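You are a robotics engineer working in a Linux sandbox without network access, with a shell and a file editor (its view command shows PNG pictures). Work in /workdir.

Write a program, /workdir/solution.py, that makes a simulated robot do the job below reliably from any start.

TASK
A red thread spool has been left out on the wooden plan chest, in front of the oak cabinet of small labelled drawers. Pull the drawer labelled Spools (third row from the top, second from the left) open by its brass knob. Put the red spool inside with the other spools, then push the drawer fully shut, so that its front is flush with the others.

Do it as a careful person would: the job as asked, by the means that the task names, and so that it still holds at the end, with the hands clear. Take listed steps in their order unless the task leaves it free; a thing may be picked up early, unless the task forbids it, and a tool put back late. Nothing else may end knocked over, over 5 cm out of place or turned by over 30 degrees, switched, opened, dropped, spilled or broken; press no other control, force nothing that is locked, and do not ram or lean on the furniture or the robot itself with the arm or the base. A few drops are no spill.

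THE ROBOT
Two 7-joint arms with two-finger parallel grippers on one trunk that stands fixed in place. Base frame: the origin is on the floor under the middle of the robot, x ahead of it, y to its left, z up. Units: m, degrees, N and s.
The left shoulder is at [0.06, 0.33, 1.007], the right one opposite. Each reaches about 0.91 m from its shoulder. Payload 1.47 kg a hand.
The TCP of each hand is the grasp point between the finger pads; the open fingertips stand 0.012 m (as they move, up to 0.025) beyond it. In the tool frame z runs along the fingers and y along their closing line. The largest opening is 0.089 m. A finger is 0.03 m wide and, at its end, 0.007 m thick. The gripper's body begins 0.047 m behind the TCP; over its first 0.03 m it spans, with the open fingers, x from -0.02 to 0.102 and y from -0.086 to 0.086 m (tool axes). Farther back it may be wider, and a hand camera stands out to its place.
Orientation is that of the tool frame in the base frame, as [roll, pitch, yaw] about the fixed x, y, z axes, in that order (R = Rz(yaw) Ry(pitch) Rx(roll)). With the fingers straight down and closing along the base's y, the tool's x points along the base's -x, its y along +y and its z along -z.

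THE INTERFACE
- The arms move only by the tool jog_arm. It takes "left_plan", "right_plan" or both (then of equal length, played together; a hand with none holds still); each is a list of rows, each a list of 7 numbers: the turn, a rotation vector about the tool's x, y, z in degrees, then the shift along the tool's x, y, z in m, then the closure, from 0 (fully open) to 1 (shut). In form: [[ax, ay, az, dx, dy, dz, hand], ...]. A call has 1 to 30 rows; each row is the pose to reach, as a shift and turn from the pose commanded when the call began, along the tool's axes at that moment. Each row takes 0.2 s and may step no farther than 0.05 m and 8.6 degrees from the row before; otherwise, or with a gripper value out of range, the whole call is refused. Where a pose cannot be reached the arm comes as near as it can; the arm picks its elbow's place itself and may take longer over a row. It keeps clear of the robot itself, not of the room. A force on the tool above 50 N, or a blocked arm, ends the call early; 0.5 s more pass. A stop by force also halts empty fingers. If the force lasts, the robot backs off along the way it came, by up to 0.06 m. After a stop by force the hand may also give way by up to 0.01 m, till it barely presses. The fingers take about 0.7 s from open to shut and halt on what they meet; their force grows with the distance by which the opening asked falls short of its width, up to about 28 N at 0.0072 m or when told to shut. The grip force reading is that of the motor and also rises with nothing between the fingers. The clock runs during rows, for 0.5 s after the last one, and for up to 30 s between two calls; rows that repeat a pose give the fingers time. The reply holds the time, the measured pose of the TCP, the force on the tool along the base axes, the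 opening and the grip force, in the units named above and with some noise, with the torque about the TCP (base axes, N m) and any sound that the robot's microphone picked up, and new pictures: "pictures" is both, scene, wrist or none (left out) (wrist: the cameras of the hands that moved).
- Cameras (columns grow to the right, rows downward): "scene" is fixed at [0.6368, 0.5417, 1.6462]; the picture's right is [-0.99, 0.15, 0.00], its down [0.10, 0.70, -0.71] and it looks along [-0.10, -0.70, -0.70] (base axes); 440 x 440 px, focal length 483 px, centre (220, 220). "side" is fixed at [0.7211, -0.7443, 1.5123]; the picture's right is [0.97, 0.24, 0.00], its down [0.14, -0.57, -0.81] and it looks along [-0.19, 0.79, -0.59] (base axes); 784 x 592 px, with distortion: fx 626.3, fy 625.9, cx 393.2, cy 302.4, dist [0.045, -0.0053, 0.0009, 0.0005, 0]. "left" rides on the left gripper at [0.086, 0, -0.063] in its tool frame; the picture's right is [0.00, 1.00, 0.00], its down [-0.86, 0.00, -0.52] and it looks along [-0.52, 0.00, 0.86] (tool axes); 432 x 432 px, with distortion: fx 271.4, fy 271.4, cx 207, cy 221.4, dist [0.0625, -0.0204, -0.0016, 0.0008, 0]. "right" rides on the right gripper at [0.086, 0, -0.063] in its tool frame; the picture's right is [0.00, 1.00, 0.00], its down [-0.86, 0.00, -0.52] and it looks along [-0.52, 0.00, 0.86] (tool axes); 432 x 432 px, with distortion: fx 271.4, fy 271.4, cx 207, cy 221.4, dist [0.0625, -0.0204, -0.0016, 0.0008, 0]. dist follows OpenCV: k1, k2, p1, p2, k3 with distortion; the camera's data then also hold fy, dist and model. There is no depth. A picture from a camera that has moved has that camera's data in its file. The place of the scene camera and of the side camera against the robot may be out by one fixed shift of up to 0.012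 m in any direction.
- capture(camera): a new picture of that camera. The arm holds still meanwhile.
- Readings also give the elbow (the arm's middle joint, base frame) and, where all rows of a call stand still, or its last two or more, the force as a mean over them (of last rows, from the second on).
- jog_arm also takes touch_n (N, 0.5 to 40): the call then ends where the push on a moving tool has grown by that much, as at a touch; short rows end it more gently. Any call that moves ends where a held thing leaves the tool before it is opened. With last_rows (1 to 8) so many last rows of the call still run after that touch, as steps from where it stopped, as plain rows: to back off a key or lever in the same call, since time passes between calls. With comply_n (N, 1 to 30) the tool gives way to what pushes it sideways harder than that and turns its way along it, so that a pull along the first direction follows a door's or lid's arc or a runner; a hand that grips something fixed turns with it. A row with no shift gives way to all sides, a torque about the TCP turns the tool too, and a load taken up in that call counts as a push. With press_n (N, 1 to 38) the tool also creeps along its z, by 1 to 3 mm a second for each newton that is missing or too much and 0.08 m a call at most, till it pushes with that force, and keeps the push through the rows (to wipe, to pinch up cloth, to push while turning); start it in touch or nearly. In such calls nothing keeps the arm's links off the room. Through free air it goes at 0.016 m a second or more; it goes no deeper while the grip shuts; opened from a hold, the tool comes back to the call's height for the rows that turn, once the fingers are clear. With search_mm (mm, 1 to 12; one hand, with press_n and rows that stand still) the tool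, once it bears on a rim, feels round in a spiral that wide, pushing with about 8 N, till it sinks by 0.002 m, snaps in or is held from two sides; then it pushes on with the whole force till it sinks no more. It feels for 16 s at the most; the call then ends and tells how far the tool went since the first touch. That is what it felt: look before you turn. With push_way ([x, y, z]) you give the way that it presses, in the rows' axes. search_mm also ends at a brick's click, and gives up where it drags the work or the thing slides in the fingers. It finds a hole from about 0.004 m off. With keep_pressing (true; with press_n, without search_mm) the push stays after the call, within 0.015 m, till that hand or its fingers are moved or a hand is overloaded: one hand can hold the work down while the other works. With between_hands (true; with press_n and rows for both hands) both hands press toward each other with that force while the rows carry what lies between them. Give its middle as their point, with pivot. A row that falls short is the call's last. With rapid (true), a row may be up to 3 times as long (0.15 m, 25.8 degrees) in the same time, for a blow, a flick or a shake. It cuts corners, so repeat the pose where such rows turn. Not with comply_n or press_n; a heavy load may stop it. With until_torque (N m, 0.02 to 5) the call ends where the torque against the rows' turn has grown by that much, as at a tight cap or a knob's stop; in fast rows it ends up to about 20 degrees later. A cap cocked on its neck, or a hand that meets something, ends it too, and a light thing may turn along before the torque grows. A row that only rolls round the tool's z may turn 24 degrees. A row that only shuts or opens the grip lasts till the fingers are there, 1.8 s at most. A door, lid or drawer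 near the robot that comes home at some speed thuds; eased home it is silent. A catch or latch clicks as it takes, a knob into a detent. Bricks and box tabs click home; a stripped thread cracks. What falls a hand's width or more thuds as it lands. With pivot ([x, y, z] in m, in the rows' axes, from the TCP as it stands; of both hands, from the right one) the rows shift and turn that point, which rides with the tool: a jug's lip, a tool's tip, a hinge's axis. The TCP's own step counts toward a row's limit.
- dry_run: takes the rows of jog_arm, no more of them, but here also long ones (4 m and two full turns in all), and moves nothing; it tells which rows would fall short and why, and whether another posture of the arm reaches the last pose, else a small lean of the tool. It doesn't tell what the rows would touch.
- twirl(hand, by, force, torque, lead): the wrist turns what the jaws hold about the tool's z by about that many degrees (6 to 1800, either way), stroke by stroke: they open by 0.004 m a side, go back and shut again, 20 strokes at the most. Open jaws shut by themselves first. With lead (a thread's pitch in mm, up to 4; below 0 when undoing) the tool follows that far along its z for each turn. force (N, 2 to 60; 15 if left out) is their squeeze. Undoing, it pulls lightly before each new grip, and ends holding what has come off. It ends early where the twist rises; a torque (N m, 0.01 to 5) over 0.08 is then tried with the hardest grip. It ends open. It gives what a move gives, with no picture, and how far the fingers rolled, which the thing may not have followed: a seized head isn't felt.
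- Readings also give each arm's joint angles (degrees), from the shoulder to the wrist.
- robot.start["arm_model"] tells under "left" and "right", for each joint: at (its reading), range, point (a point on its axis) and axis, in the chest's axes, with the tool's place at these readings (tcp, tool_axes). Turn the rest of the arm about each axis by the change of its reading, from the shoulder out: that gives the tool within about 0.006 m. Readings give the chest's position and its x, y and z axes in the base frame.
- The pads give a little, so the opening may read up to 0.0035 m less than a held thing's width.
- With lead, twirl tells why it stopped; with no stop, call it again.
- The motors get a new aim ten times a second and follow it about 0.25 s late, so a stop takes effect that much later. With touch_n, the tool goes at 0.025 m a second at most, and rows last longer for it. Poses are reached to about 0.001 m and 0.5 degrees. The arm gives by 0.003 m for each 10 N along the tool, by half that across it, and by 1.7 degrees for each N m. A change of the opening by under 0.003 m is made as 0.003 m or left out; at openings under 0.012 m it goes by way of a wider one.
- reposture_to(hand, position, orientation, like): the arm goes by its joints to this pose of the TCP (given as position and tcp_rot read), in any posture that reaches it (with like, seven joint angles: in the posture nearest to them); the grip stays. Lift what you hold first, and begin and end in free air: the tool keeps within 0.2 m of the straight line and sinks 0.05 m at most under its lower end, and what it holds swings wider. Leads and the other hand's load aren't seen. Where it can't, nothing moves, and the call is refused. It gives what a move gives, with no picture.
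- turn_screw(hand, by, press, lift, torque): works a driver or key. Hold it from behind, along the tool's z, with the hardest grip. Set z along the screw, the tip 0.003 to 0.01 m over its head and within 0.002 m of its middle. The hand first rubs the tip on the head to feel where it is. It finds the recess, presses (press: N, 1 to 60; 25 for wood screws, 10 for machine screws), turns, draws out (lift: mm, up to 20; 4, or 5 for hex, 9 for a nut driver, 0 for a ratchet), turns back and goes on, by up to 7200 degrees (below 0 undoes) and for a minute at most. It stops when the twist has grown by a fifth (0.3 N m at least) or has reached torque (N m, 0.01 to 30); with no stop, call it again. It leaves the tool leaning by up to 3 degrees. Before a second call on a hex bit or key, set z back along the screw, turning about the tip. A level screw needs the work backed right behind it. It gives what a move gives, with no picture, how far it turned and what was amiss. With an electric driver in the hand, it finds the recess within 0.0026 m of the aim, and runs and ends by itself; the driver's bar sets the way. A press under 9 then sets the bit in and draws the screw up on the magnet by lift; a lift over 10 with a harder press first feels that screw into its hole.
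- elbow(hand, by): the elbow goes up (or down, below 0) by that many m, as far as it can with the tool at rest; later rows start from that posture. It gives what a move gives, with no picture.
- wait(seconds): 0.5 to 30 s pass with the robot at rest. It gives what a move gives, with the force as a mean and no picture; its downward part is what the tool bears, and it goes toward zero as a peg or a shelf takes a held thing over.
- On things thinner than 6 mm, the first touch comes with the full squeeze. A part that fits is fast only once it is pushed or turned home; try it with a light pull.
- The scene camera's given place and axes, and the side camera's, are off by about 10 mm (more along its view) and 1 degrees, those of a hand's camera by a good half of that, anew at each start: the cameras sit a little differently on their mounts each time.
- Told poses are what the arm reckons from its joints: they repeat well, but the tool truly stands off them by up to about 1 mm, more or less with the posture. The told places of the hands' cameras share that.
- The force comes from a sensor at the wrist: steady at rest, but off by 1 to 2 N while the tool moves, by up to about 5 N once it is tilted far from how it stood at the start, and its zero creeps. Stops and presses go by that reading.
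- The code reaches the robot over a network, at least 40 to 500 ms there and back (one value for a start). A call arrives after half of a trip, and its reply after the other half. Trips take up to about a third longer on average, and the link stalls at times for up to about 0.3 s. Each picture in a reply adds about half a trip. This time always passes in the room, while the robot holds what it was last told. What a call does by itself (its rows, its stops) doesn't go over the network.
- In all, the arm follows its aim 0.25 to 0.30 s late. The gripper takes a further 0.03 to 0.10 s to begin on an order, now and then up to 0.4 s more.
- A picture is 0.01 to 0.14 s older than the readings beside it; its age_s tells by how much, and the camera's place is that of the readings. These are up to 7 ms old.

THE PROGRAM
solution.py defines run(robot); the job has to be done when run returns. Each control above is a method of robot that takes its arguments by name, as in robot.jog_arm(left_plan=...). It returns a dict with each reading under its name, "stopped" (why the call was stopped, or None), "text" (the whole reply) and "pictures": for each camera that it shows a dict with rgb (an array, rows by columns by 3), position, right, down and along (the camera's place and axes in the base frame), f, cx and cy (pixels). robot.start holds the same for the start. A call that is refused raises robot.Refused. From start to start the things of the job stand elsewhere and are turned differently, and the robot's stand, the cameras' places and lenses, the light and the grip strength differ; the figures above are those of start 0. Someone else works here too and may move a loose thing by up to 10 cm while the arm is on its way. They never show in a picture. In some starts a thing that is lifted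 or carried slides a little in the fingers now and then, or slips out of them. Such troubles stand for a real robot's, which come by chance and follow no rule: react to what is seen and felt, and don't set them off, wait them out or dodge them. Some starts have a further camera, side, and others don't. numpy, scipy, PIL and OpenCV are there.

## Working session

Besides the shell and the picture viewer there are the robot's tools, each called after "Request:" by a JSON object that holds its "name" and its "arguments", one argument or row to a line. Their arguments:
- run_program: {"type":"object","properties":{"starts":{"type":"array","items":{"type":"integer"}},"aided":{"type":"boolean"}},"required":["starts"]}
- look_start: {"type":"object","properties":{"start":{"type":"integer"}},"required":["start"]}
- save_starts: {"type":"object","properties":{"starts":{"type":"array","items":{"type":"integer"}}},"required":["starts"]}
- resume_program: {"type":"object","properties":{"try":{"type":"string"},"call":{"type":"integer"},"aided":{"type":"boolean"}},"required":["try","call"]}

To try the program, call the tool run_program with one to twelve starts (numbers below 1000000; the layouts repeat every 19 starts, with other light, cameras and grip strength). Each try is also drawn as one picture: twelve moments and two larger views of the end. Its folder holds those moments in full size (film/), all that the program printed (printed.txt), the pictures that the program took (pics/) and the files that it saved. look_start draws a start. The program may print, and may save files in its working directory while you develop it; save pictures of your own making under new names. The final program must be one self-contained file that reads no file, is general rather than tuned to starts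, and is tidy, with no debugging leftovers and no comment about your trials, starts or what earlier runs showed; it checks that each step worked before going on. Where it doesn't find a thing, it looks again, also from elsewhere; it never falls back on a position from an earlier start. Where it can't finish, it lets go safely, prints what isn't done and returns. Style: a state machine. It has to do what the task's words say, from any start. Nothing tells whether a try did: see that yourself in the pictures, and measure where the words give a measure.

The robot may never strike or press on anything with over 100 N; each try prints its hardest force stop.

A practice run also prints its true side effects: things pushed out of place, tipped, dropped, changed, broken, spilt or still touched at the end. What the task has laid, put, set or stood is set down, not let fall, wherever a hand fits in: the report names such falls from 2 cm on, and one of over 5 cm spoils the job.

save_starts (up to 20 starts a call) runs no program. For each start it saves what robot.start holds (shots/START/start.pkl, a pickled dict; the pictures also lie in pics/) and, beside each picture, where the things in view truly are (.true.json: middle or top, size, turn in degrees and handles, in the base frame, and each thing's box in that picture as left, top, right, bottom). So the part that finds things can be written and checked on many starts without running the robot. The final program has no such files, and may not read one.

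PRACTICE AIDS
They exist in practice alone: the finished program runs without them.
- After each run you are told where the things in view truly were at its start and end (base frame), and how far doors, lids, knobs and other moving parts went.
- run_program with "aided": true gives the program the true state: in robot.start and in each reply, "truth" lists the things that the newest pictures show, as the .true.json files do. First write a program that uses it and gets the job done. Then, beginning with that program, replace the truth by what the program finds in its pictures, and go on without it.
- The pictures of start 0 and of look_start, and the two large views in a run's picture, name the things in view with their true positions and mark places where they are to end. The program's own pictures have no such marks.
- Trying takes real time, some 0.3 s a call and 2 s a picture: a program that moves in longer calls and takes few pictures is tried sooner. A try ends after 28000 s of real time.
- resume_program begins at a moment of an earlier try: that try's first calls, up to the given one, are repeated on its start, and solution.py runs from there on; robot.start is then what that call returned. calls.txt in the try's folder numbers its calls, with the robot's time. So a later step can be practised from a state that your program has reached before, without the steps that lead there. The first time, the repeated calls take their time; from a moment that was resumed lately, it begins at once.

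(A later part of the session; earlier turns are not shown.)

```bash
cd /workdir; wc -l dev/final.py; cmp dev/final.py solution.py; sed -n 1,420p dev/final.py
```

```text
1152 dev/final.py
"""Put the red spool into the drawer labelled Spools and push the drawer shut.

The hand cameras find the cabinet by its grid of labels, which also calibrates their mounts.
From then on all places are in the cabinet's frame: its origin is the middle of the Spools label
with the drawer shut, x goes into the cabinet, y to the left and z up. Units: m, degrees, N.
"""
import itertools
import math
from collections import Counter, namedtuple

import cv2
import numpy as np
from scipy.optimize import least_squares
from scipy.spatial.transform import Rotation

INWARD, LEFTWARD, UP = np.eye(3)
UNSEEN = (math.nan,) * 3

# Dimensions of the cabinet, its drawers and the top of the plan chest. A box is its lowest and highest corner.
COLUMNS, ROWS = 6, 4
SPOOLS_COLUMN, SPOOLS_ROW = 1, 2                # from the left and from the top, counted from 0
PITCH = np.array([0.155, 0.115])                # from one label to the next, across and up
LABEL_WIDTH = 0.0656
FACE = 0.0025                                   # the drawer fronts, just behind the labels
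KNOB_TIP, KNOB_HEIGHT, KNOB_RADIUS = -0.026, -0.0415, 0.0105
PANEL = ([FACE, -0.07, -0.077], [FACE + 0.013, 0.07, 0.026])
INNER_HALF_WIDTH, WALL, FLOOR = 0.0615, 0.0055, -0.068
FULL_OPENING, FLUSH = 0.207, 0.002
TABLE = -0.203
TABLE_ZONE = ([-0.30, -0.78], [FACE, 0.26])

# Dimensions of a spool.
SPOOL_RADIUS, THREAD_RADIUS, SPOOL_LENGTH, FLANGE = 0.014, 0.012, 0.036, 0.003

# The robot.
FULL_GAP, PAD_HALF_WIDTH = 0.0888, 0.016
WRIST_BACK, WRIST_OFFSET, WRIST_RADIUS = 0.247, 0.076, 0.075
WRIST_NEAREST, WRIST_FARTHEST = 0.28, 0.638     # from the shoulder
POSTURES = {'survey': [46, -38, -7, 131, -44, 52, -124],
            'down': [5, -20, 0, 125, 0, 50, 0],
            'forward': [10, -5, 0, 140, 0, -25, 0],
            'level': [43, 12, 0, 143, 51, -64, -20]}
FORWARD_LEAN = 45                               # beyond this lean the wrist bends the other way

# How the spool is carried.
FAST, STEADY, SLOW, CREEP = 0.035, 0.012, 0.005, 0.001          # m a row
CARRY_HEIGHT = 0.015                                            # of the spool over the table and the drawer's walls
ENTRY_HEIGHT = 0.047                                            # of the spool over the drawer's floor, before it sinks
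TRAVEL_HEIGHT = 0.10                                            # of the empty hand
HANDOVER_SPOT = np.array([-0.15, -0.225])                       # where both hands reach
LIFT_SPOTS = [np.array(spot) for spot in itertools.product((-0.12, -0.15, -0.18), (-0.19, -0.21, -0.23, -0.25))]
BESIDE_DRAWER = np.array([-0.12, -0.15])
DRAWER_AZIMUTHS = range(-90, -49, 5)
RELEASE_PLAY = 0.006                                            # how far the fingers open among the other spools

Spool = namedtuple('Spool', 'centre axis')
Pose = namedtuple('Pose', 'position axes')
Fit = namedtuple('Fit', 'depth play')           # fingertips past the spool's middle; opening beyond its width
Grasp = namedtuple('Grasp', 'spool azimuth lean width fit')
Plan = namedtuple('Plan', 'hand grasp route goal')

ALL_LEANS, TIGHT_LEANS = (25, 30, 20, 35, 10, 0, 55, 62), (55, 62, 30)          # the best first
EASY_FIT = Fit(0.004, 0.03)
ALL_FITS = [Fit(depth, play) for depth in (EASY_FIT.depth, -0.002, -0.007) for play in (EASY_FIT.play, 0.012)]


class Trouble(Exception):
    """A step did not work out."""


# ---------------------------------------------------------------------------------- geometry

def unit(vector):
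    return vector / np.linalg.norm(vector)


def heading(azimuth):
    return np.array([math.cos(math.radians(azimuth)), math.sin(math.radians(azimuth)), 0.0])


def azimuth_of(vector):
    return math.degrees(math.atan2(vector[1], vector[0]))


def wrap(angle, period=360.0):
    return (angle + period / 2) % period - period / 2


def tool_axes(lean, azimuth, camera_on_top=True):
    """Fingers lean from straight down toward the azimuth and close along a level line."""
    along = math.sin(math.radians(lean)) * heading(azimuth) - math.cos(math.radians(lean)) * UP
    closing = heading(azimuth + (-90 if camera_on_top else 90))
    return np.column_stack([np.cross(closing, along), closing, along])


def lean_of(pose):
    return math.degrees(math.acos(np.clip(-pose.axes[2, 2], -1, 1)))


def resting_height(axis):
    """Height of the middle of a spool with this axis over what it stands or lies on."""
    return SPOOL_LENGTH / 2 if axis[2] else SPOOL_RADIUS


def alike(first, second, tolerance):
    """Whether two spools are in the same place and turned the same way."""
    return np.linalg.norm(first.centre - second.centre) < tolerance and abs(first.axis @ second.axis) > 0.97


def box_distance(points, low, high):
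    excess = np.maximum(np.asarray(low) - points, points - np.asarray(high))
    return np.linalg.norm(np.maximum(excess, 0), axis=-1) + np.minimum(excess.max(-1), 0)


def circle(centre, axis, radius, count=32):
    first = unit(np.cross(axis, INWARD if abs(axis[2]) > 0.7 else UP))
    angles = np.linspace(0, 2 * math.pi, count, endpoint=False)[:, None]
    return centre + radius * (np.cos(angles) * first + np.sin(angles) * np.cross(axis, first))


class Frame:
    """The frame that the program works in: the base frame until the cabinet is found."""

    def __init__(self):
        self.set(np.zeros(3), 0.0)

    def set(self, origin, yaw):
        self.origin, self.yaw = np.array(origin, float), yaw
        self.axes = Rotation.from_euler('z', yaw).as_matrix()

    def from_base(self, position, axes):
        return Pose(self.axes.T @ (position - self.origin), self.axes.T @ axes)

    def to_base(self, position, axes):
        return Pose(self.origin + self.axes @ position, self.axes @ axes)


# ------------------------------------------------------------------------------------ seeing

class View:
    """A picture of a hand's camera; mount is that camera's shift and turn off its told place."""

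    def __init__(self, picture, mount, frame):
        self.rgb, self.mount, self.frame = picture['rgb'], mount, frame
        self.told = Pose(np.array(picture['position'], float),
                         np.array([picture['right'], picture['down'], picture['along']], float).T)
        self.focal = np.array([picture['f'], picture.get('fy', picture['f'])], float)
        self.middle = np.array([picture['cx'], picture['cy']], float)
        self.distortion = np.array(picture.get('dist', np.zeros(5)), float)
        self.logs = np.log(cv2.GaussianBlur(self.rgb.astype(np.float32), (0, 0), 0.7) + 3)

    @property
    def pose(self):
        position, axes = self.told
        turn = Rotation.from_rotvec(self.mount[3:]).as_matrix()
        return self.frame.from_base(position + axes @ self.mount[:3], axes @ turn)

    def rays(self, pixels):
        matrix = np.array([[self.focal[0], 0, self.middle[0]], [0, self.focal[1], self.middle[1]], [0, 0, 1]])
        flat = cv2.undistortPoints(np.asarray(pixels, float).reshape(-1, 1, 2), matrix, self.distortion)[:, 0]
        return np.column_stack([flat, np.ones(len(flat))]) @ self.pose.axes.T

    def project(self, points):
        position, axes = self.pose
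        local = (points - position) @ axes
        x, y = np.moveaxis(np.clip(local[..., :2] / np.maximum(local[..., 2:], 1e-6), -1.2, 1.2), -1, 0)
        k1, k2, p1, p2, k3 = self.distortion
        r2 = x * x + y * y
        gain = 1 + r2 * (k1 + r2 * (k2 + r2 * k3))
        bent = [x * gain + 2 * p1 * x * y + p2 * (r2 + 2 * x * x), y * gain + 2 * p2 * x * y + p1 * (r2 + 2 * y * y)]
        return np.stack(bent, -1) * self.focal + self.middle

    def sample(self, points):
        """Log colours at a two-dimensional array of points; NaN outside the picture."""
        pixels = self.project(points).astype(np.float32)
        return cv2.remap(self.logs, pixels, None, cv2.INTER_LINEAR, borderValue=UNSEEN)

    def blank(self, points):
        """Leave out the part of the picture that a thing with these corners hides."""
        hull = cv2.convexHull(np.int32(self.project(points)))
        cv2.fillConvexPoly(self.logs, hull, UNSEEN)
        cv2.polylines(self.logs, [hull], True, UNSEEN, thickness=16)


def find_labels(view):
    """Pale oblongs on an upright face: for each, the ray to its middle (camera axes) and its angular width."""
    paleness = np.exp(view.logs[..., 2] - view.logs[..., 0])
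    corner = np.array(paleness.shape[::-1]) - 3
    groups = []
    for level in np.arange(0.40, 0.92, 0.03):
        contours, _ = cv2.findContours((paleness > level).astype(np.uint8), cv2.RETR_LIST, cv2.CHAIN_APPROX_NONE)
        for contour in contours:
            if not 25 < len(contour) < 700 or cv2.contourArea(contour, oriented=True) > -60:
                continue
            if contour.min() < 2 or (contour > corner).any():
                continue
            rays = view.rays(contour)
            if rays[:, 0].min() < 0.2:
                continue
            flat = (rays[:, 1:] / rays[:, :1]).astype(np.float32)
            moments, size = cv2.moments(flat), np.ptp(flat, axis=0)
            if moments['m00'] <= 0.8 * np.prod(cv2.minAreaRect(flat)[1]) or not 1.7 < size[0] / size[1] < 3.6:
                continue
            middle = np.array([moments['m10'], moments['m01']]) / moments['m00']
            group = next((g for g in groups if np.abs(g[0][:2] - middle).max() < 0.3 * size[1]), None)
            if group is None:
                groups.append([np.append(middle, size[0])])
            else:
                group.append(np.append(middle, size[0]))
    labels = []
    for group in groups:
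        if len(group) >= 3:
            y, z, width = np.median(group, axis=0)
            ray = view.pose.axes.T @ [1, y, z]
            labels.append((ray / ray[2], width))
    return labels


class Cabinet:
    """Fits the cabinet's frame and the cameras' mounts to the labels in all pictures given."""

    def __init__(self, frame, mounts):
        self.frame, self.mounts = frame, mounts
        self.pitch = PITCH.copy()
        self.sightings = []

    def add(self, view):
        self.sightings.append((view, find_labels(view)))

    def on_grid(self, view, labels, tolerance):
        """The labels that lie on the grid, as (ray, (column, row)) counted from the frame's origin."""
        position, axes = view.pose
        matches = []
        for ray, width in labels:
            way = axes @ ray
            spot = (position - way * position[0] / way[0])[1:]
            cell = np.round(spot / self.pitch)
            if (np.abs(spot - cell * self.pitch).max() < tolerance
                    and 0.75 < -width * position[0] / LABEL_WIDTH < 1.25):
                matches.append((ray, cell))
        return matches

    def guess(self):
        """Lay the frame on whichever label, at whichever distance and turn, puts most labels on the grid."""
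        view, labels = max(self.sightings, key=lambda sighting: len(sighting[1]))
        self.frame.set(np.zeros(3), 0.0)
        position, axes = view.pose
        anchors = [axes @ ray / (axes @ ray)[0] * LABEL_WIDTH / width for ray, width in labels[:8]]
        best = (0, np.zeros(3), 0.0)
        for anchor, scale, yaw in itertools.product(anchors, np.arange(0.85, 1.1, 0.025), range(-24, 25, 3)):
            self.frame.set(position + scale * anchor, math.radians(yaw))
            score = sum(len(self.on_grid(view, labels, tolerance)) for tolerance in (0.005, 0.015))
            if score > best[0]:
                best = (score, self.frame.origin, self.frame.yaw)
        self.frame.set(*best[1:])

    def refine(self):
        """Adjust frame, pitch and mounts together; gives the grid cells that were seen."""
        for tolerance in (0.035, 0.008):
            matched = [(view, self.on_grid(view, labels, tolerance)) for view, labels in self.sightings]
            matched = [(view, *map(np.array, zip(*matches))) for view, matches in matched if matches]
            if sum(len(rays) for _, rays, _ in matched) < 8:
                return np.zeros((0, 2))

            def errors(values):
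                self.frame.set(values[:3], values[3])
                self.pitch = values[4:6].copy()
                self.mounts[:] = values[6:].reshape(self.mounts.shape)
                parts = [0.3 * (self.mounts / np.repeat([0.005, 0.01], 3)).ravel(), 0.3 * (self.pitch - PITCH) / 0.001]
                for view, rays, cells in matched:
                    position, axes = view.pose
                    local = (np.insert(cells * self.pitch, 0, 0, axis=1) - position) @ axes
                    parts.append(((local[:, :2] / local[:, 2:] - rays[:, :2]) * view.focal).ravel())
                return np.concatenate(parts)

            first = np.concatenate([self.frame.origin, [self.frame.yaw], self.pitch, self.mounts.ravel()])
            errors(least_squares(errors, first, loss='soft_l1', f_scale=0.5, x_scale=0.01).x)
        return np.vstack([cells for _, _, cells in matched])

    def locate(self):
        """True once the whole grid is seen, so that the Spools drawer can be counted off."""
        self.guess()
        cells = self.refine()
        if not len(cells) or tuple(np.ptp(cells, axis=0) + 1) != (COLUMNS, ROWS):
            self.frame.set(np.zeros(3), 0.0)
            self.mounts[:] = 0
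            return False
        shift = (cells.max(axis=0) - [SPOOLS_COLUMN, SPOOLS_ROW]) * self.pitch
        self.frame.set(self.frame.origin + self.frame.axes @ [0, *shift], self.frame.yaw)
        return True


def measure_opening(view):
    """How far the Spools label stands out of the cabinet, or None if it is not in the picture."""
    position, axes = view.pose
    for ray, width in find_labels(view):
        way = axes @ ray
        spot = position - way * position[2] / way[2]
        if (abs(spot[1]) < 0.008 and -FULL_OPENING - 0.03 < spot[0] < 0.01
                and 0.85 < width * (spot[0] - position[0]) / LABEL_WIDTH < 1.15):
            return -spot[0]
    return None


def plane_grid(origin, across, down, low, high, step):
    first, second = np.meshgrid(*(np.arange(a, b + step / 2, step) for a, b in zip(low, high)))
    return origin + first[..., None] * across + second[..., None] * down


def peaks(scores, spacing, least):
    """Indices of the local maxima, the highest first."""
    scores = np.nan_to_num(scores).astype(np.float32)
    spots = np.argwhere((scores >= cv2.dilate(scores, np.ones((spacing, spacing), np.uint8))) & (scores > least))
    return sorted(map(tuple, spots), key=lambda spot: -scores[spot])


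def spool_colours(view, points, opening):
    """How much redder (thread) and how much yellower (flanges) than the table top each point looks, or NaN."""
    eye = view.pose.position

    def at_height(height):
        return eye + (points - eye) * (height - eye[2]) / np.minimum(points[..., 2:] - eye[2], -1e-6)

    logs = view.sample(points)
    clear = np.isfinite(logs[..., 0])
    for height in np.linspace(PANEL[0][2], min(PANEL[1][2], eye[2]), 6):
        clear &= box_distance(at_height(height)[..., :2], [FACE - opening, PANEL[0][1]], [1, PANEL[1][1]]) > 0
    ways = (points - eye) / np.linalg.norm(points - eye, axis=-1, keepdims=True)
    for column in range(COLUMNS):
        lowest_knob = np.array([KNOB_TIP + 0.004, (SPOOLS_COLUMN - column) * PITCH[0], KNOB_HEIGHT - PITCH[1]])
        clear &= np.linalg.norm(np.cross(ways, lowest_knob - eye), axis=-1) > KNOB_RADIUS + 0.002
    on_table, over_table = (clear & (box_distance(at_height(height)[..., :2], *TABLE_ZONE) < 0)
                            for height in (TABLE, TABLE + SPOOL_LENGTH))
    if on_table.sum() < 100:
        return np.full(points.shape[:2] + (2,), math.nan, np.float32)
    tint = logs[..., 1:] - logs[..., :1]
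    lit = on_table & (logs[..., 0] > np.percentile(logs[on_table][:, 0], 80) - 0.6)
    green, blue = np.moveaxis(tint - np.median(tint[lit], axis=0), -1, 0)
    return np.float32(np.stack([np.where(on_table | over_table, 0.3 * blue - green, math.nan),
                                np.where(on_table, green - blue, math.nan)], -1))


def correlate(patch, template):
    """Normalised correlation at every shift. What is NaN counts neither way, up to half of the template."""
    def total(image, kernel):
        return np.stack([cv2.matchTemplate(*pair, cv2.TM_CCORR) for pair in zip(cv2.split(image), cv2.split(kernel))])

    seen, values, ones = np.float32(np.isfinite(patch)), np.nan_to_num(patch), np.ones_like(template)
    count, patch_sum, template_sum = total(seen, ones) + 1, total(values, ones), total(seen, template)
    shared = (total(values, template) - patch_sum * template_sum / count).sum(axis=0)
    patch_spread = (total(values ** 2, ones) - patch_sum ** 2 / count).sum(axis=0)
    template_spread = (total(seen, template ** 2) - template_sum ** 2 / count).sum(axis=0)
    whole_spread = np.sum((template - template.mean(axis=(0, 1))) ** 2)
    return shared / np.sqrt(np.maximum(patch_spread, 1) * np.maximum(template_spread, whole_spread / 2))


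def match_spool(view, spot, opening):
    """Fit a standing or lying spool near a spot of the table; gives the likeness and the spool."""
    eye, step, half, margin = view.pose.position, 0.0006, 54, 36
    sight = unit(spot - eye)
    across = unit(np.cross(sight, view.pose.axes[:, 1]))
    plane = np.column_stack([across, np.cross(sight, across)])
    extent = np.full(2, (half + margin) * step)
    colours = spool_colours(view, plane_grid(spot, *plane.T, -extent, extent, step), opening)
    patch = np.clip(colours / 0.16, 0, 1)
    blur = 0.9 * np.linalg.norm(spot - eye) / view.focal[0] / step

    def on_plane(points):
        ways = points - eye
        return (eye + ways * ((spot - eye) @ sight) / (ways @ sight)[..., None] - spot) @ plane / step

    def likeness(axis):
        centre = np.append(spot[:2], TABLE + resting_height(axis))
        toward = axis if axis @ sight < 0 else -axis
        end = SPOOL_LENGTH / 2
        template = np.zeros((2 * half + 1, 2 * half + 1, 2), np.float32)
        for limits, radius, colour in (((-end, FLANGE - end), SPOOL_RADIUS, (0.3, 0.6)),
                                       ((FLANGE - end, end - FLANGE), THREAD_RADIUS, (1, 0)),
                                       ((end - FLANGE, end), SPOOL_RADIUS, (0, 1))):
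            rims = on_plane(np.vstack([circle(centre + toward * limit, axis, radius) for limit in limits]))
            cv2.fillConvexPoly(template, cv2.convexHull(np.int32((rims + half) * 16)), colour, shift=4)
        _, score, _, best = cv2.minMaxLoc(correlate(patch, cv2.GaussianBlur(template, (0, 0), blur)))
        way = spot + plane @ (on_plane(centre) + best - margin) * step - eye
        return score, Spool(eye + way * (centre[2] - eye[2]) / way[2], axis)

    if not (patch > 0.4).any():
        return 0.0, None
    lying = max((likeness(heading(angle)) for angle in range(0, 180, 15)), key=lambda fit: fit[0])
    finer = [likeness(heading(azimuth_of(lying[1].axis) + turn)) for turn in (-6, -3, 3, 6)]
    return max([likeness(UP), lying] + finer, key=lambda fit: fit[0])


def find_spool(view, opening, expected=None):
    """The red spool on the table top, or None."""
    step = 0.002
    points = plane_grid(UP * (TABLE + SPOOL_RADIUS), INWARD, LEFTWARD, *TABLE_ZONE, step)
    colours = np.nan_to_num(spool_colours(view, points, opening))
    redness = cv2.GaussianBlur(colours[..., 0], (0, 0), 0.004 / step)
    not_wood = cv2.GaussianBlur(np.float32(colours.sum(axis=2) < -0.18), (0, 0), 0.012 / step)
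    spots = [points[index] for index in peaks(redness, 15, 0.04) if not_wood[index] < 0.35][:6]
    if expected is not None:
        spots.append(expected.centre)
    score, spool = max((match_spool(view, spot, opening) for spot in spots), key=lambda fit: fit[0], default=(0, None))
    if spool is not None:
        score, spool = match_spool(view, spool.centre, opening)
    if spool is None:
        return None
    return spool if score > (0.55 if expected is not None and alike(spool, expected, 0.01) else 0.68) else None


def drawer_grid(opening, height, margin, step):
    """Points of a level plane in the open part of the drawer, a margin off its walls."""
    low, high = np.array([PANEL[1][0] - opening, -INNER_HALF_WIDTH]), np.array([FACE, INNER_HALF_WIDTH])
    return plane_grid(UP * height, INWARD, LEFTWARD, low + margin, high - margin, step)


def find_tops(view, opening):
    """Middles of the spools that stand in the drawer: bright discs with a sharp rim all round."""
    points = drawer_grid(opening, FLOOR + SPOOL_LENGTH, SPOOL_RADIUS - 0.004, 0.001)
    contrast = []
```

```bash
cd /workdir; sed -n 420,800p dev/final.py
```

```text
    contrast = []
    for spoke in circle(np.zeros(3), UP, 1.0, 24):
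        inside, outside = (view.sample(points + spoke * (SPOOL_RADIUS + off))[..., 0] for off in (-0.0016, 0.0016))
        contrast.append(np.nan_to_num(inside - outside))
    contrast = np.array(contrast)
    all_round = np.percentile(contrast, 25, axis=0)
    sharpness = cv2.GaussianBlur(np.tanh(contrast / 0.5).mean(axis=0), (0, 0), 1.0)
    return [points[index] for index in peaks(sharpness, 25, 0.42) if all_round[index] > 0.08]


def red_gain(before, after, opening):
    """How much redder the inside of the drawer has become, at the most, between two pictures from one place."""
    points = drawer_grid(opening, FLOOR + SPOOL_LENGTH, 0.004, 0.001)
    change = np.nan_to_num((after.sample(points) - before.sample(points)) @ np.float32([0.7, -1, 0.3]))
    return cv2.GaussianBlur(change - np.median(change), (0, 0), 4).max()


# ---------------------------------------------------------------------------------- planning

def box_edges(low, high, spacing):
    lines = [np.linspace(a, b, max(2, int((b - a) / spacing) + 2)) for a, b in zip(low, high)]
    grid = np.stack(np.meshgrid(*lines), -1).reshape(-1, 3)
    return grid[(np.isclose(grid, low) | np.isclose(grid, high)).sum(axis=1) >= 2]


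def tip_length(gap):
    """How far the fingertips stand beyond the TCP."""
    return 0.025 - 0.013 * (gap / FULL_GAP) ** 2


def finger_outline(gap):
    """Points on the edges of one finger and its link, in the tool frame."""
    half, tip = gap / 2, tip_length(gap)
    link = [(half + 0.014, tip - 0.044), (min(half + 0.051, 0.086), -0.045), (0.053, -0.07)]
    return np.vstack([box_edges([-PAD_HALF_WIDTH, half, tip - 0.045], [PAD_HALF_WIDTH, half + 0.007, tip], 0.008),
                      box_edges([-0.008, half, tip - 0.045], [0.008, half + 0.012, tip - 0.01], 0.008),
                      *(np.linspace([x, *a], [x, *b], 10) for x in (-0.007, 0.007) for a, b in zip(link, link[1:]))])


def hand_outline(gap):
    """Points on the edges of the gripper and its camera, in the tool frame."""
    finger = finger_outline(gap)
    return np.vstack([finger, finger * [1, -1, 1],
                      box_edges([-0.022, -0.053, -0.1], [0.028, 0.053, -0.047], 0.015),
                      box_edges([-0.04, -0.05, -0.29], [0.04, 0.05, -0.1], 0.03),
                      box_edges([-0.058, -0.017, -0.125], [-0.035, 0.017, -0.083], 0.015),
                      box_edges([0.068, -0.017, -0.102], [0.106, 0.017, -0.06], 0.012)])


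def clearance(points, opening, tops=()):
    """The least distance of the points from the cabinet, its knobs, the open drawer and the spools in it."""
    out = INWARD * opening
    mirrored = np.column_stack([points[:, 0], np.abs(points[:, 1]), points[:, 2]])
    from_knob = points - UP * KNOB_HEIGHT
    from_any_knob = np.column_stack([points[:, 0], wrap(from_knob[:, 1:], PITCH)])
    knob = ([KNOB_TIP, -KNOB_RADIUS, -KNOB_RADIUS], [FACE, KNOB_RADIUS, KNOB_RADIUS])
    distances = [FACE - points[:, 0], box_distance(from_any_knob, *knob), box_distance(from_knob + out, *knob),
                 box_distance(points + out, *PANEL),
                 box_distance(mirrored + out, [FACE, INNER_HALF_WIDTH, PANEL[0][2]], [1, INNER_HALF_WIDTH + WALL, 0]),
                 box_distance(mirrored + out, [FACE, -1, PANEL[0][2]], [1, INNER_HALF_WIDTH, FLOOR - 0.004])]
    for top in tops:
        beside = np.column_stack([np.linalg.norm(points[:, :2] - top[:2], axis=1), points[:, 2]])
        distances.append(box_distance(beside, [-1, -1], [SPOOL_RADIUS, top[2]]))
    return min(distance.min() for distance in distances)


def placed(outline, pose):
    return pose.position + outline @ pose.axes.T


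def along_path(poses, spacing=0.02):
    """The poses of a path, with more of them in between."""
    for first, second in zip(poses, poses[1:]):
        turn = Rotation.from_matrix(first.axes.T @ second.axes).as_rotvec()
        count = max(np.linalg.norm(second.position - first.position), 0.1 * np.linalg.norm(turn)) / spacing
        for share in np.linspace(0, 1, int(count) + 2):
            yield Pose(first.position + share * (second.position - first.position),
                       first.axes @ Rotation.from_rotvec(share * turn).as_matrix())


def shifted(pose, by):
    return Pose(pose.position + by, pose.axes)


def grasp_pose(grasp):
    """The fingers reach down as far as their lower corner stays above the ground."""
    axes = tool_axes(grasp.lean, grasp.azimuth)
    corner = PAD_HALF_WIDTH * math.sin(math.radians(grasp.lean))
    height = max(0.016, corner + 0.005) if grasp.spool.axis[2] else corner + 0.0035
    tips = (grasp.spool.centre + (height - resting_height(grasp.spool.axis)) * UP
            + grasp.fit.depth * heading(grasp.azimuth))
    return Pose(tips - tip_length(grasp.width) * axes[:, 2], axes)


def carried(grasp, spot, azimuth, level):
    """The same grasp with the spool resting on another spot and the hand turned to another azimuth."""
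    turn = Rotation.from_euler('z', azimuth - grasp.azimuth, degrees=True)
    axis = UP if grasp.spool.axis[2] else turn.apply(grasp.spool.axis)
    return grasp._replace(spool=Spool(np.append(spot[:2], level + resting_height(axis)), axis), azimuth=azimuth)


def loaded_outline(grasp, play):
    """The hand's outline with the fingers this much wider than the spool, and the spool in them."""
    position, axes = grasp_pose(grasp)
    centre, axis = grasp.spool
    rims = np.vstack([circle(centre + end * axis * SPOOL_LENGTH / 2, axis, SPOOL_RADIUS) for end in (-1, 0, 1)])
    rims = rims[rims[:, 2] > rims[:, 2].min() + 0.004] if play else rims
    return np.vstack([hand_outline(grasp.width + play), (rims - position) @ axes])


def way_in(hand, pose):
    """The poses that lead down to this one: at travel height, near, and right over it."""
    forward = np.cross(UP, pose.axes[:, 1])
    near = pose.position - 0.10 * pose.axes[:, 2] - 0.06 * forward
    high = np.append((near - 0.05 * forward)[:2], max(TRAVEL_HEIGHT, near[2]))
    high_axes = pose.axes if lean_of(pose) < FORWARD_LEAN else tool_axes(80, azimuth_of(forward))
    return [hand.kept_off_shoulder(Pose(high, high_axes)), hand.kept_off_shoulder(Pose(near, pose.axes)),
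            shifted(pose, -0.045 * pose.axes[:, 2])]


def path_room(hand, path, outline, opening):
    """The least room that hand and wrist have along a path; below zero if the arm does not reach."""
    steps = list(along_path(path))
    if not all(map(hand.reaches, steps)):
        return -1.0
    return min(clearance(np.vstack([placed(outline, step) for step in steps]), opening),
               clearance(np.vstack([hand.wrist_points(step) for step in steps]), opening) - WRIST_RADIUS)


def table_room(hand, grasp, opening):
    """The least room on the way to a grasp on the table."""
    pose = grasp_pose(grasp)
    outline = hand_outline(grasp.width + grasp.fit.play)
    if placed(outline, pose)[:, 2].min() < TABLE + 0.002:
        return -1.0
    return path_room(hand, way_in(hand, pose) + [pose], outline, opening)


def table_grasps(hand, spool, opening, leans, fits, most_askew):
    """The grasps that this hand can make, the easiest first; a lying spool may be taken a little askew."""
    least_room = 0.007 if fits == [EASY_FIT] else 0.003
    radial = hand.azimuth_to(spool.centre)
    if spool.axis[2]:
        ways = [(turn, 2 * SPOOL_RADIUS, 0) for turn in range(-40, 41, 10)]
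    else:
        ways = [(wrap(azimuth_of(spool.axis) + 90 * quarter + askew - radial),
                 SPOOL_LENGTH if quarter % 2 else 2 * SPOOL_RADIUS, askew)
                for quarter in range(4) for askew in range(-most_askew, most_askew + 1, 12)]
    rated = []
    for (turn, width, askew), (rank, lean), fit in itertools.product(ways, enumerate(leans), fits):
        if abs(turn) <= hand.free_turn(lean) and not (spool.axis[2] and fit.depth < -0.003):
            squared = spool._replace(axis=Rotation.from_euler('z', askew, degrees=True).apply(spool.axis))
            grasp = Grasp(squared, radial + turn, lean, width, fit)
            room = table_room(hand, grasp, opening)
            if room > least_room:
                effort = abs(turn) / 20 + rank / 2 + abs(askew) / 8 + fits.index(fit) / 2
                rated.append((effort + max(0, 0.015 - room) / 0.002, grasp))
    return [grasp for _, grasp in sorted(rated, key=lambda entry: entry[0])[:10]]


def low_route(hand, grasp, goal, opening):
    """Poses that carry the spool just above the table from one grasp to another, or None."""
    start, last = grasp_pose(grasp), shifted(grasp_pose(goal), CARRY_HEIGHT * UP)
    outline = loaded_outline(grasp, 0)
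    lead = []
    if grasp.spool.centre[0] > KNOB_TIP - 2 * SPOOL_RADIUS:      # draw it out from under the knobs first
        start = shifted(start, -0.04 * heading(grasp.azimuth))
        lead = [shifted(start, 0.003 * UP)]
    first = shifted(start, CARRY_HEIGHT * UP)
    backed = shifted(first, min(0, last.position[0] - first.position[0]) * INWARD)
    needed = np.clip(clearance(placed(outline, first), opening) - 0.001, 0.003, 0.012)
    for route in ([first, last], [first, backed, last]):
        if path_room(hand, route, outline, opening) > needed:
            return lead + route
    return None


def plan_handover(hand, taker, grasp, opening, most_askew):
    """Set the spool down where, and turned as, the hand that reaches into the drawer can take it; or None."""
    radial = hand.azimuth_to(HANDOVER_SPOT)
    turns = sorted(range(-120, 121, 5), key=abs)
    for azimuth in (radial + turn for turn in turns if abs(turn) <= hand.free_turn(grasp.lean)):
        goal = carried(grasp, HANDOVER_SPOT, azimuth, TABLE)
        askew = wrap(azimuth_of(goal.spool.axis) - taker.azimuth_to(HANDOVER_SPOT), 180)
        if ((goal.spool.axis[2] or abs(askew) < most_askew) and abs(azimuth - grasp.azimuth) < 170
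                and table_room(hand, goal, opening) > 0.008):
            route = low_route(hand, grasp, goal, opening)
            if route:
                return Plan(hand, grasp, route, goal)
    return None


def find_gap(hand, grasp, opening, tops):
    """The same grasp at the roomiest free spot among the other spools, or None."""
    others = np.array(tops)[:, :2]
    limits = others.min(axis=0) - 0.004, others.max(axis=0) + 0.004
    spots = plane_grid(np.zeros(3), INWARD, LEFTWARD, *limits, 0.002).reshape(-1, 3)
    spots = spots[np.linalg.norm(spots[:, None, :2] - others, axis=2).min(axis=1) > 2 * SPOOL_RADIUS + 0.005]
    outline = loaded_outline(grasp, RELEASE_PLAY)
    best, most = None, 0.001
    for azimuth, spot in itertools.product(DRAWER_AZIMUTHS, spots):
        goal = carried(grasp, spot, azimuth, FLOOR)
        pose = grasp_pose(goal)
        if hand.reaches(shifted(pose, ENTRY_HEIGHT * UP)):
            points = placed(outline, pose)
            room = clearance(points[points[:, 2] < 0.1], opening, tops)
            if room > most:
                best, most = goal, room
    return best


def over_walls(grasp):
    """The pose over a grasp inside the drawer at which the spool clears the walls."""
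    return grasp_pose(carried(grasp, grasp.spool.centre, grasp.azimuth + 20, CARRY_HEIGHT))


def plan_put_in(hand, grasp, goal, opening):
    """Low to near the drawer, up beside it, over its wall and into the gap; or None."""
    here = grasp.spool.centre[:2]
    beside = carried(grasp, BESIDE_DRAWER, hand.azimuth_to(BESIDE_DRAWER) - 5, CARRY_HEIGHT)
    over = [grasp_pose(beside), over_walls(goal)]

    def effort(spot):
        return np.linalg.norm(spot - BESIDE_DRAWER) + 0.6 * np.linalg.norm(spot - here)

    for spot in sorted(LIFT_SPOTS + [here], key=effort):
        for azimuth in (hand.azimuth_to(spot), grasp.azimuth):
            lift = carried(grasp, spot, azimuth, TABLE)
            high = [shifted(grasp_pose(lift), CARRY_HEIGHT * UP)] + over
            if path_room(hand, high, loaded_outline(grasp, 0), opening) > 0.01:
                route = low_route(hand, grasp, lift, opening)
                if route:
                    return Plan(hand, grasp, route + over + [shifted(grasp_pose(goal), ENTRY_HEIGHT * UP)], goal)
    return None


# ------------------------------------------------------------------------------------ moving

class Hand:
    """One arm with its gripper and camera."""

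    def __init__(self, robot, name, frame, mount):
        self.robot, self.name, self.frame, self.mount = robot, name, frame, mount
        self.reading = robot.start
        self.side = 1 if name == 'left' else -1
        self.closure = 0.0
        self.posture = None
        shoulder = robot.start['arm_model'][name]['point'][1]
        self.shoulder = robot.start['chest position'] + np.array(robot.start['chest axes']).T @ shoulder

    @property
    def pose(self):
        axes = Rotation.from_euler('xyz', self.reading[self.name + '_tcp_rot'], degrees=True).as_matrix()
        return self.frame.from_base(np.array(self.reading[self.name + '_position']), axes)

    @property
    def gap(self):
        return self.reading[self.name + '_finger_gap']

    @property
    def wound_up(self):
        """Whether upper arm or forearm has rolled far from its usual place."""
        joints = self.reading[self.name + '_joint angles']
        return max(abs(joints[2]), abs(joints[4])) > 80

    def from_shoulder(self, point):
        return point - self.frame.axes.T @ (self.shoulder - self.frame.origin)

    def azimuth_to(self, point):
        return azimuth_of(self.from_shoulder(np.append(point[:2], 0)))

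    def reaches(self, pose):
        along = pose.axes[:, 2]
        wrist = self.from_shoulder(pose.position - WRIST_BACK * along)
        beside = np.linalg.norm(wrist - (wrist @ along) * along)
        return math.hypot(wrist @ along, beside - WRIST_OFFSET) < WRIST_FARTHEST

    def kept_off_shoulder(self, pose):
        """The pose, moved outward as far as the arm needs to fold up behind it."""
        wrist = self.from_shoulder(pose.position - WRIST_BACK * pose.axes[:, 2])
        missing = math.sqrt(max(0, WRIST_NEAREST ** 2 - wrist[2] ** 2)) - np.linalg.norm(wrist[:2])
        return shifted(pose, max(0, missing) * heading(azimuth_of(wrist)))

    def wrist_points(self, pose):
        """Points on the axes of wrist and forearm, with the elbow upright and with it swung outward."""
        along = pose.axes[:, 2]
        flange = pose.position - WRIST_BACK * along
        back = -unit(self.from_shoulder(flange))
        offset = WRIST_OFFSET * unit(back - (back @ along) * along)
        wrists = flange + Rotation.from_rotvec(np.outer([0, 25 * self.side], along), degrees=True).apply(offset)
        return np.vstack([wrists + length * (back + 0.4 * UP) for length in (0, 0.05, 0.1)])

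    @staticmethod
    def free_turn(lean):
        """How far the hand may turn out of the arm's plane: least at the lean where the wrist is straight."""
        return float(np.interp(lean, [10, 20, 30, 35, 45, 55], [120, 60, 40, 30, 0, 30]))

    def look(self):
        """A new picture, without the hand's own fingers."""
        view = View(self.robot.capture(camera=self.name)['pictures'][self.name], self.mount, self.frame)
        for side in (-1, 1):
            view.blank(placed(finger_outline(self.gap) * [1, side, 1], self.pose))
        return view

    def jog(self, pose, step=FAST, touch=None):
        """Go straight to a pose; False if the arm was stopped on the way."""
        for _ in range(10):
            position, axes = self.pose
            shift = axes.T @ (pose.position - position)
            turn = Rotation.from_matrix(axes.T @ pose.axes).as_rotvec(degrees=True)
            count = max(1, math.ceil(np.linalg.norm(shift) / step), math.ceil(np.linalg.norm(turn) / 5))
            shares = [min(row / count, 1) for row in range(1, min(count + 1, 30) + 1)]
            rows = [[*map(float, share * turn), *map(float, share * shift), self.closure] for share in shares]
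            guard = {'touch_n': touch} if touch else {}
            self.reading = self.robot.jog_arm(**{self.name + '_plan': rows}, **guard)
            if self.reading['stopped']:
                return False
            if shares[-1] == 1:
                return True
        return False

    def miss(self, pose):
        return np.linalg.norm(self.pose.position - pose.position)

    def move(self, pose, step=FAST, touch=None, settle=0.004, tolerance=0.006):
        """Go to a pose through free air, once more if it is missed by over settle, and check that it is reached."""
        for _ in range(2):
            if not self.jog(pose, step, touch):
                raise Trouble(f'the {self.name} hand was stopped: {self.reading["stopped"]}')
            if self.miss(pose) < settle:
                return
        if self.miss(pose) > tolerance:
            raise Trouble(f'the {self.name} hand does not reach its aim')

    def grip(self, gap):
        closure = float(np.clip(1 - gap / FULL_GAP, 0, 1))
        if closure != self.closure:
            self.reading = self.robot.jog_arm(**{self.name + '_plan': [[0.0] * 6 + [closure]] * 3})
            self.closure = closure

    def reposture(self, pose, posture):
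        """Go by the joints to the pose or, if there is no way there, to one near it."""
        position, axes = self.frame.to_base(*pose)
        orientation = Rotation.from_matrix(axes).as_euler('xyz', degrees=True).tolist()
        halfway = (self.frame.to_base(*self.pose).position - position) / 2
        for detour in (0.0 * UP, 0.06 * UP, halfway + 0.03 * UP, 2 * halfway + 0.06 * UP):
            try:
                self.reading = self.robot.reposture_to(hand=self.name, position=(position + detour).tolist(),
                                                       orientation=orientation, like=POSTURES[posture])
            except self.robot.Refused:
                continue
            if self.reading['stopped']:
                raise Trouble(f'the {self.name} arm was stopped: {self.reading["stopped"]}')
            self.posture = posture
            return

    def travel(self, pose, posture):
        """Go to a pose high above the table: straight if the arm can in the posture it has, else by the joints."""
        if posture == self.posture and not self.wound_up:
            self.move(pose, tolerance=math.inf)
        if posture != self.posture or self.wound_up or self.miss(pose) > 0.006:
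            self.reposture(pose, posture)
            self.move(pose, tolerance=0.02)

    def withdraw(self):
        """Back along the fingers and up to travel height."""
        if self.posture not in (None, 'survey') and self.pose.position[2] < TRAVEL_HEIGHT - 0.02:
            high, near, over = way_in(self, self.pose)
            self.jog(over, STEADY)
            self.jog(near)
            self.move(high, tolerance=0.06)

    def park(self):
        """Out of the other hand's way, in front of the shoulder."""
        rest = self.frame.from_base(self.shoulder + [0.34, 0.05 * self.side, 0.11], tool_axes(25, 0))
        if self.miss(rest) > 0.02:
            self.withdraw()
            self.travel(rest, 'down')


# ------------------------------------------------------------------------------------ the job
```

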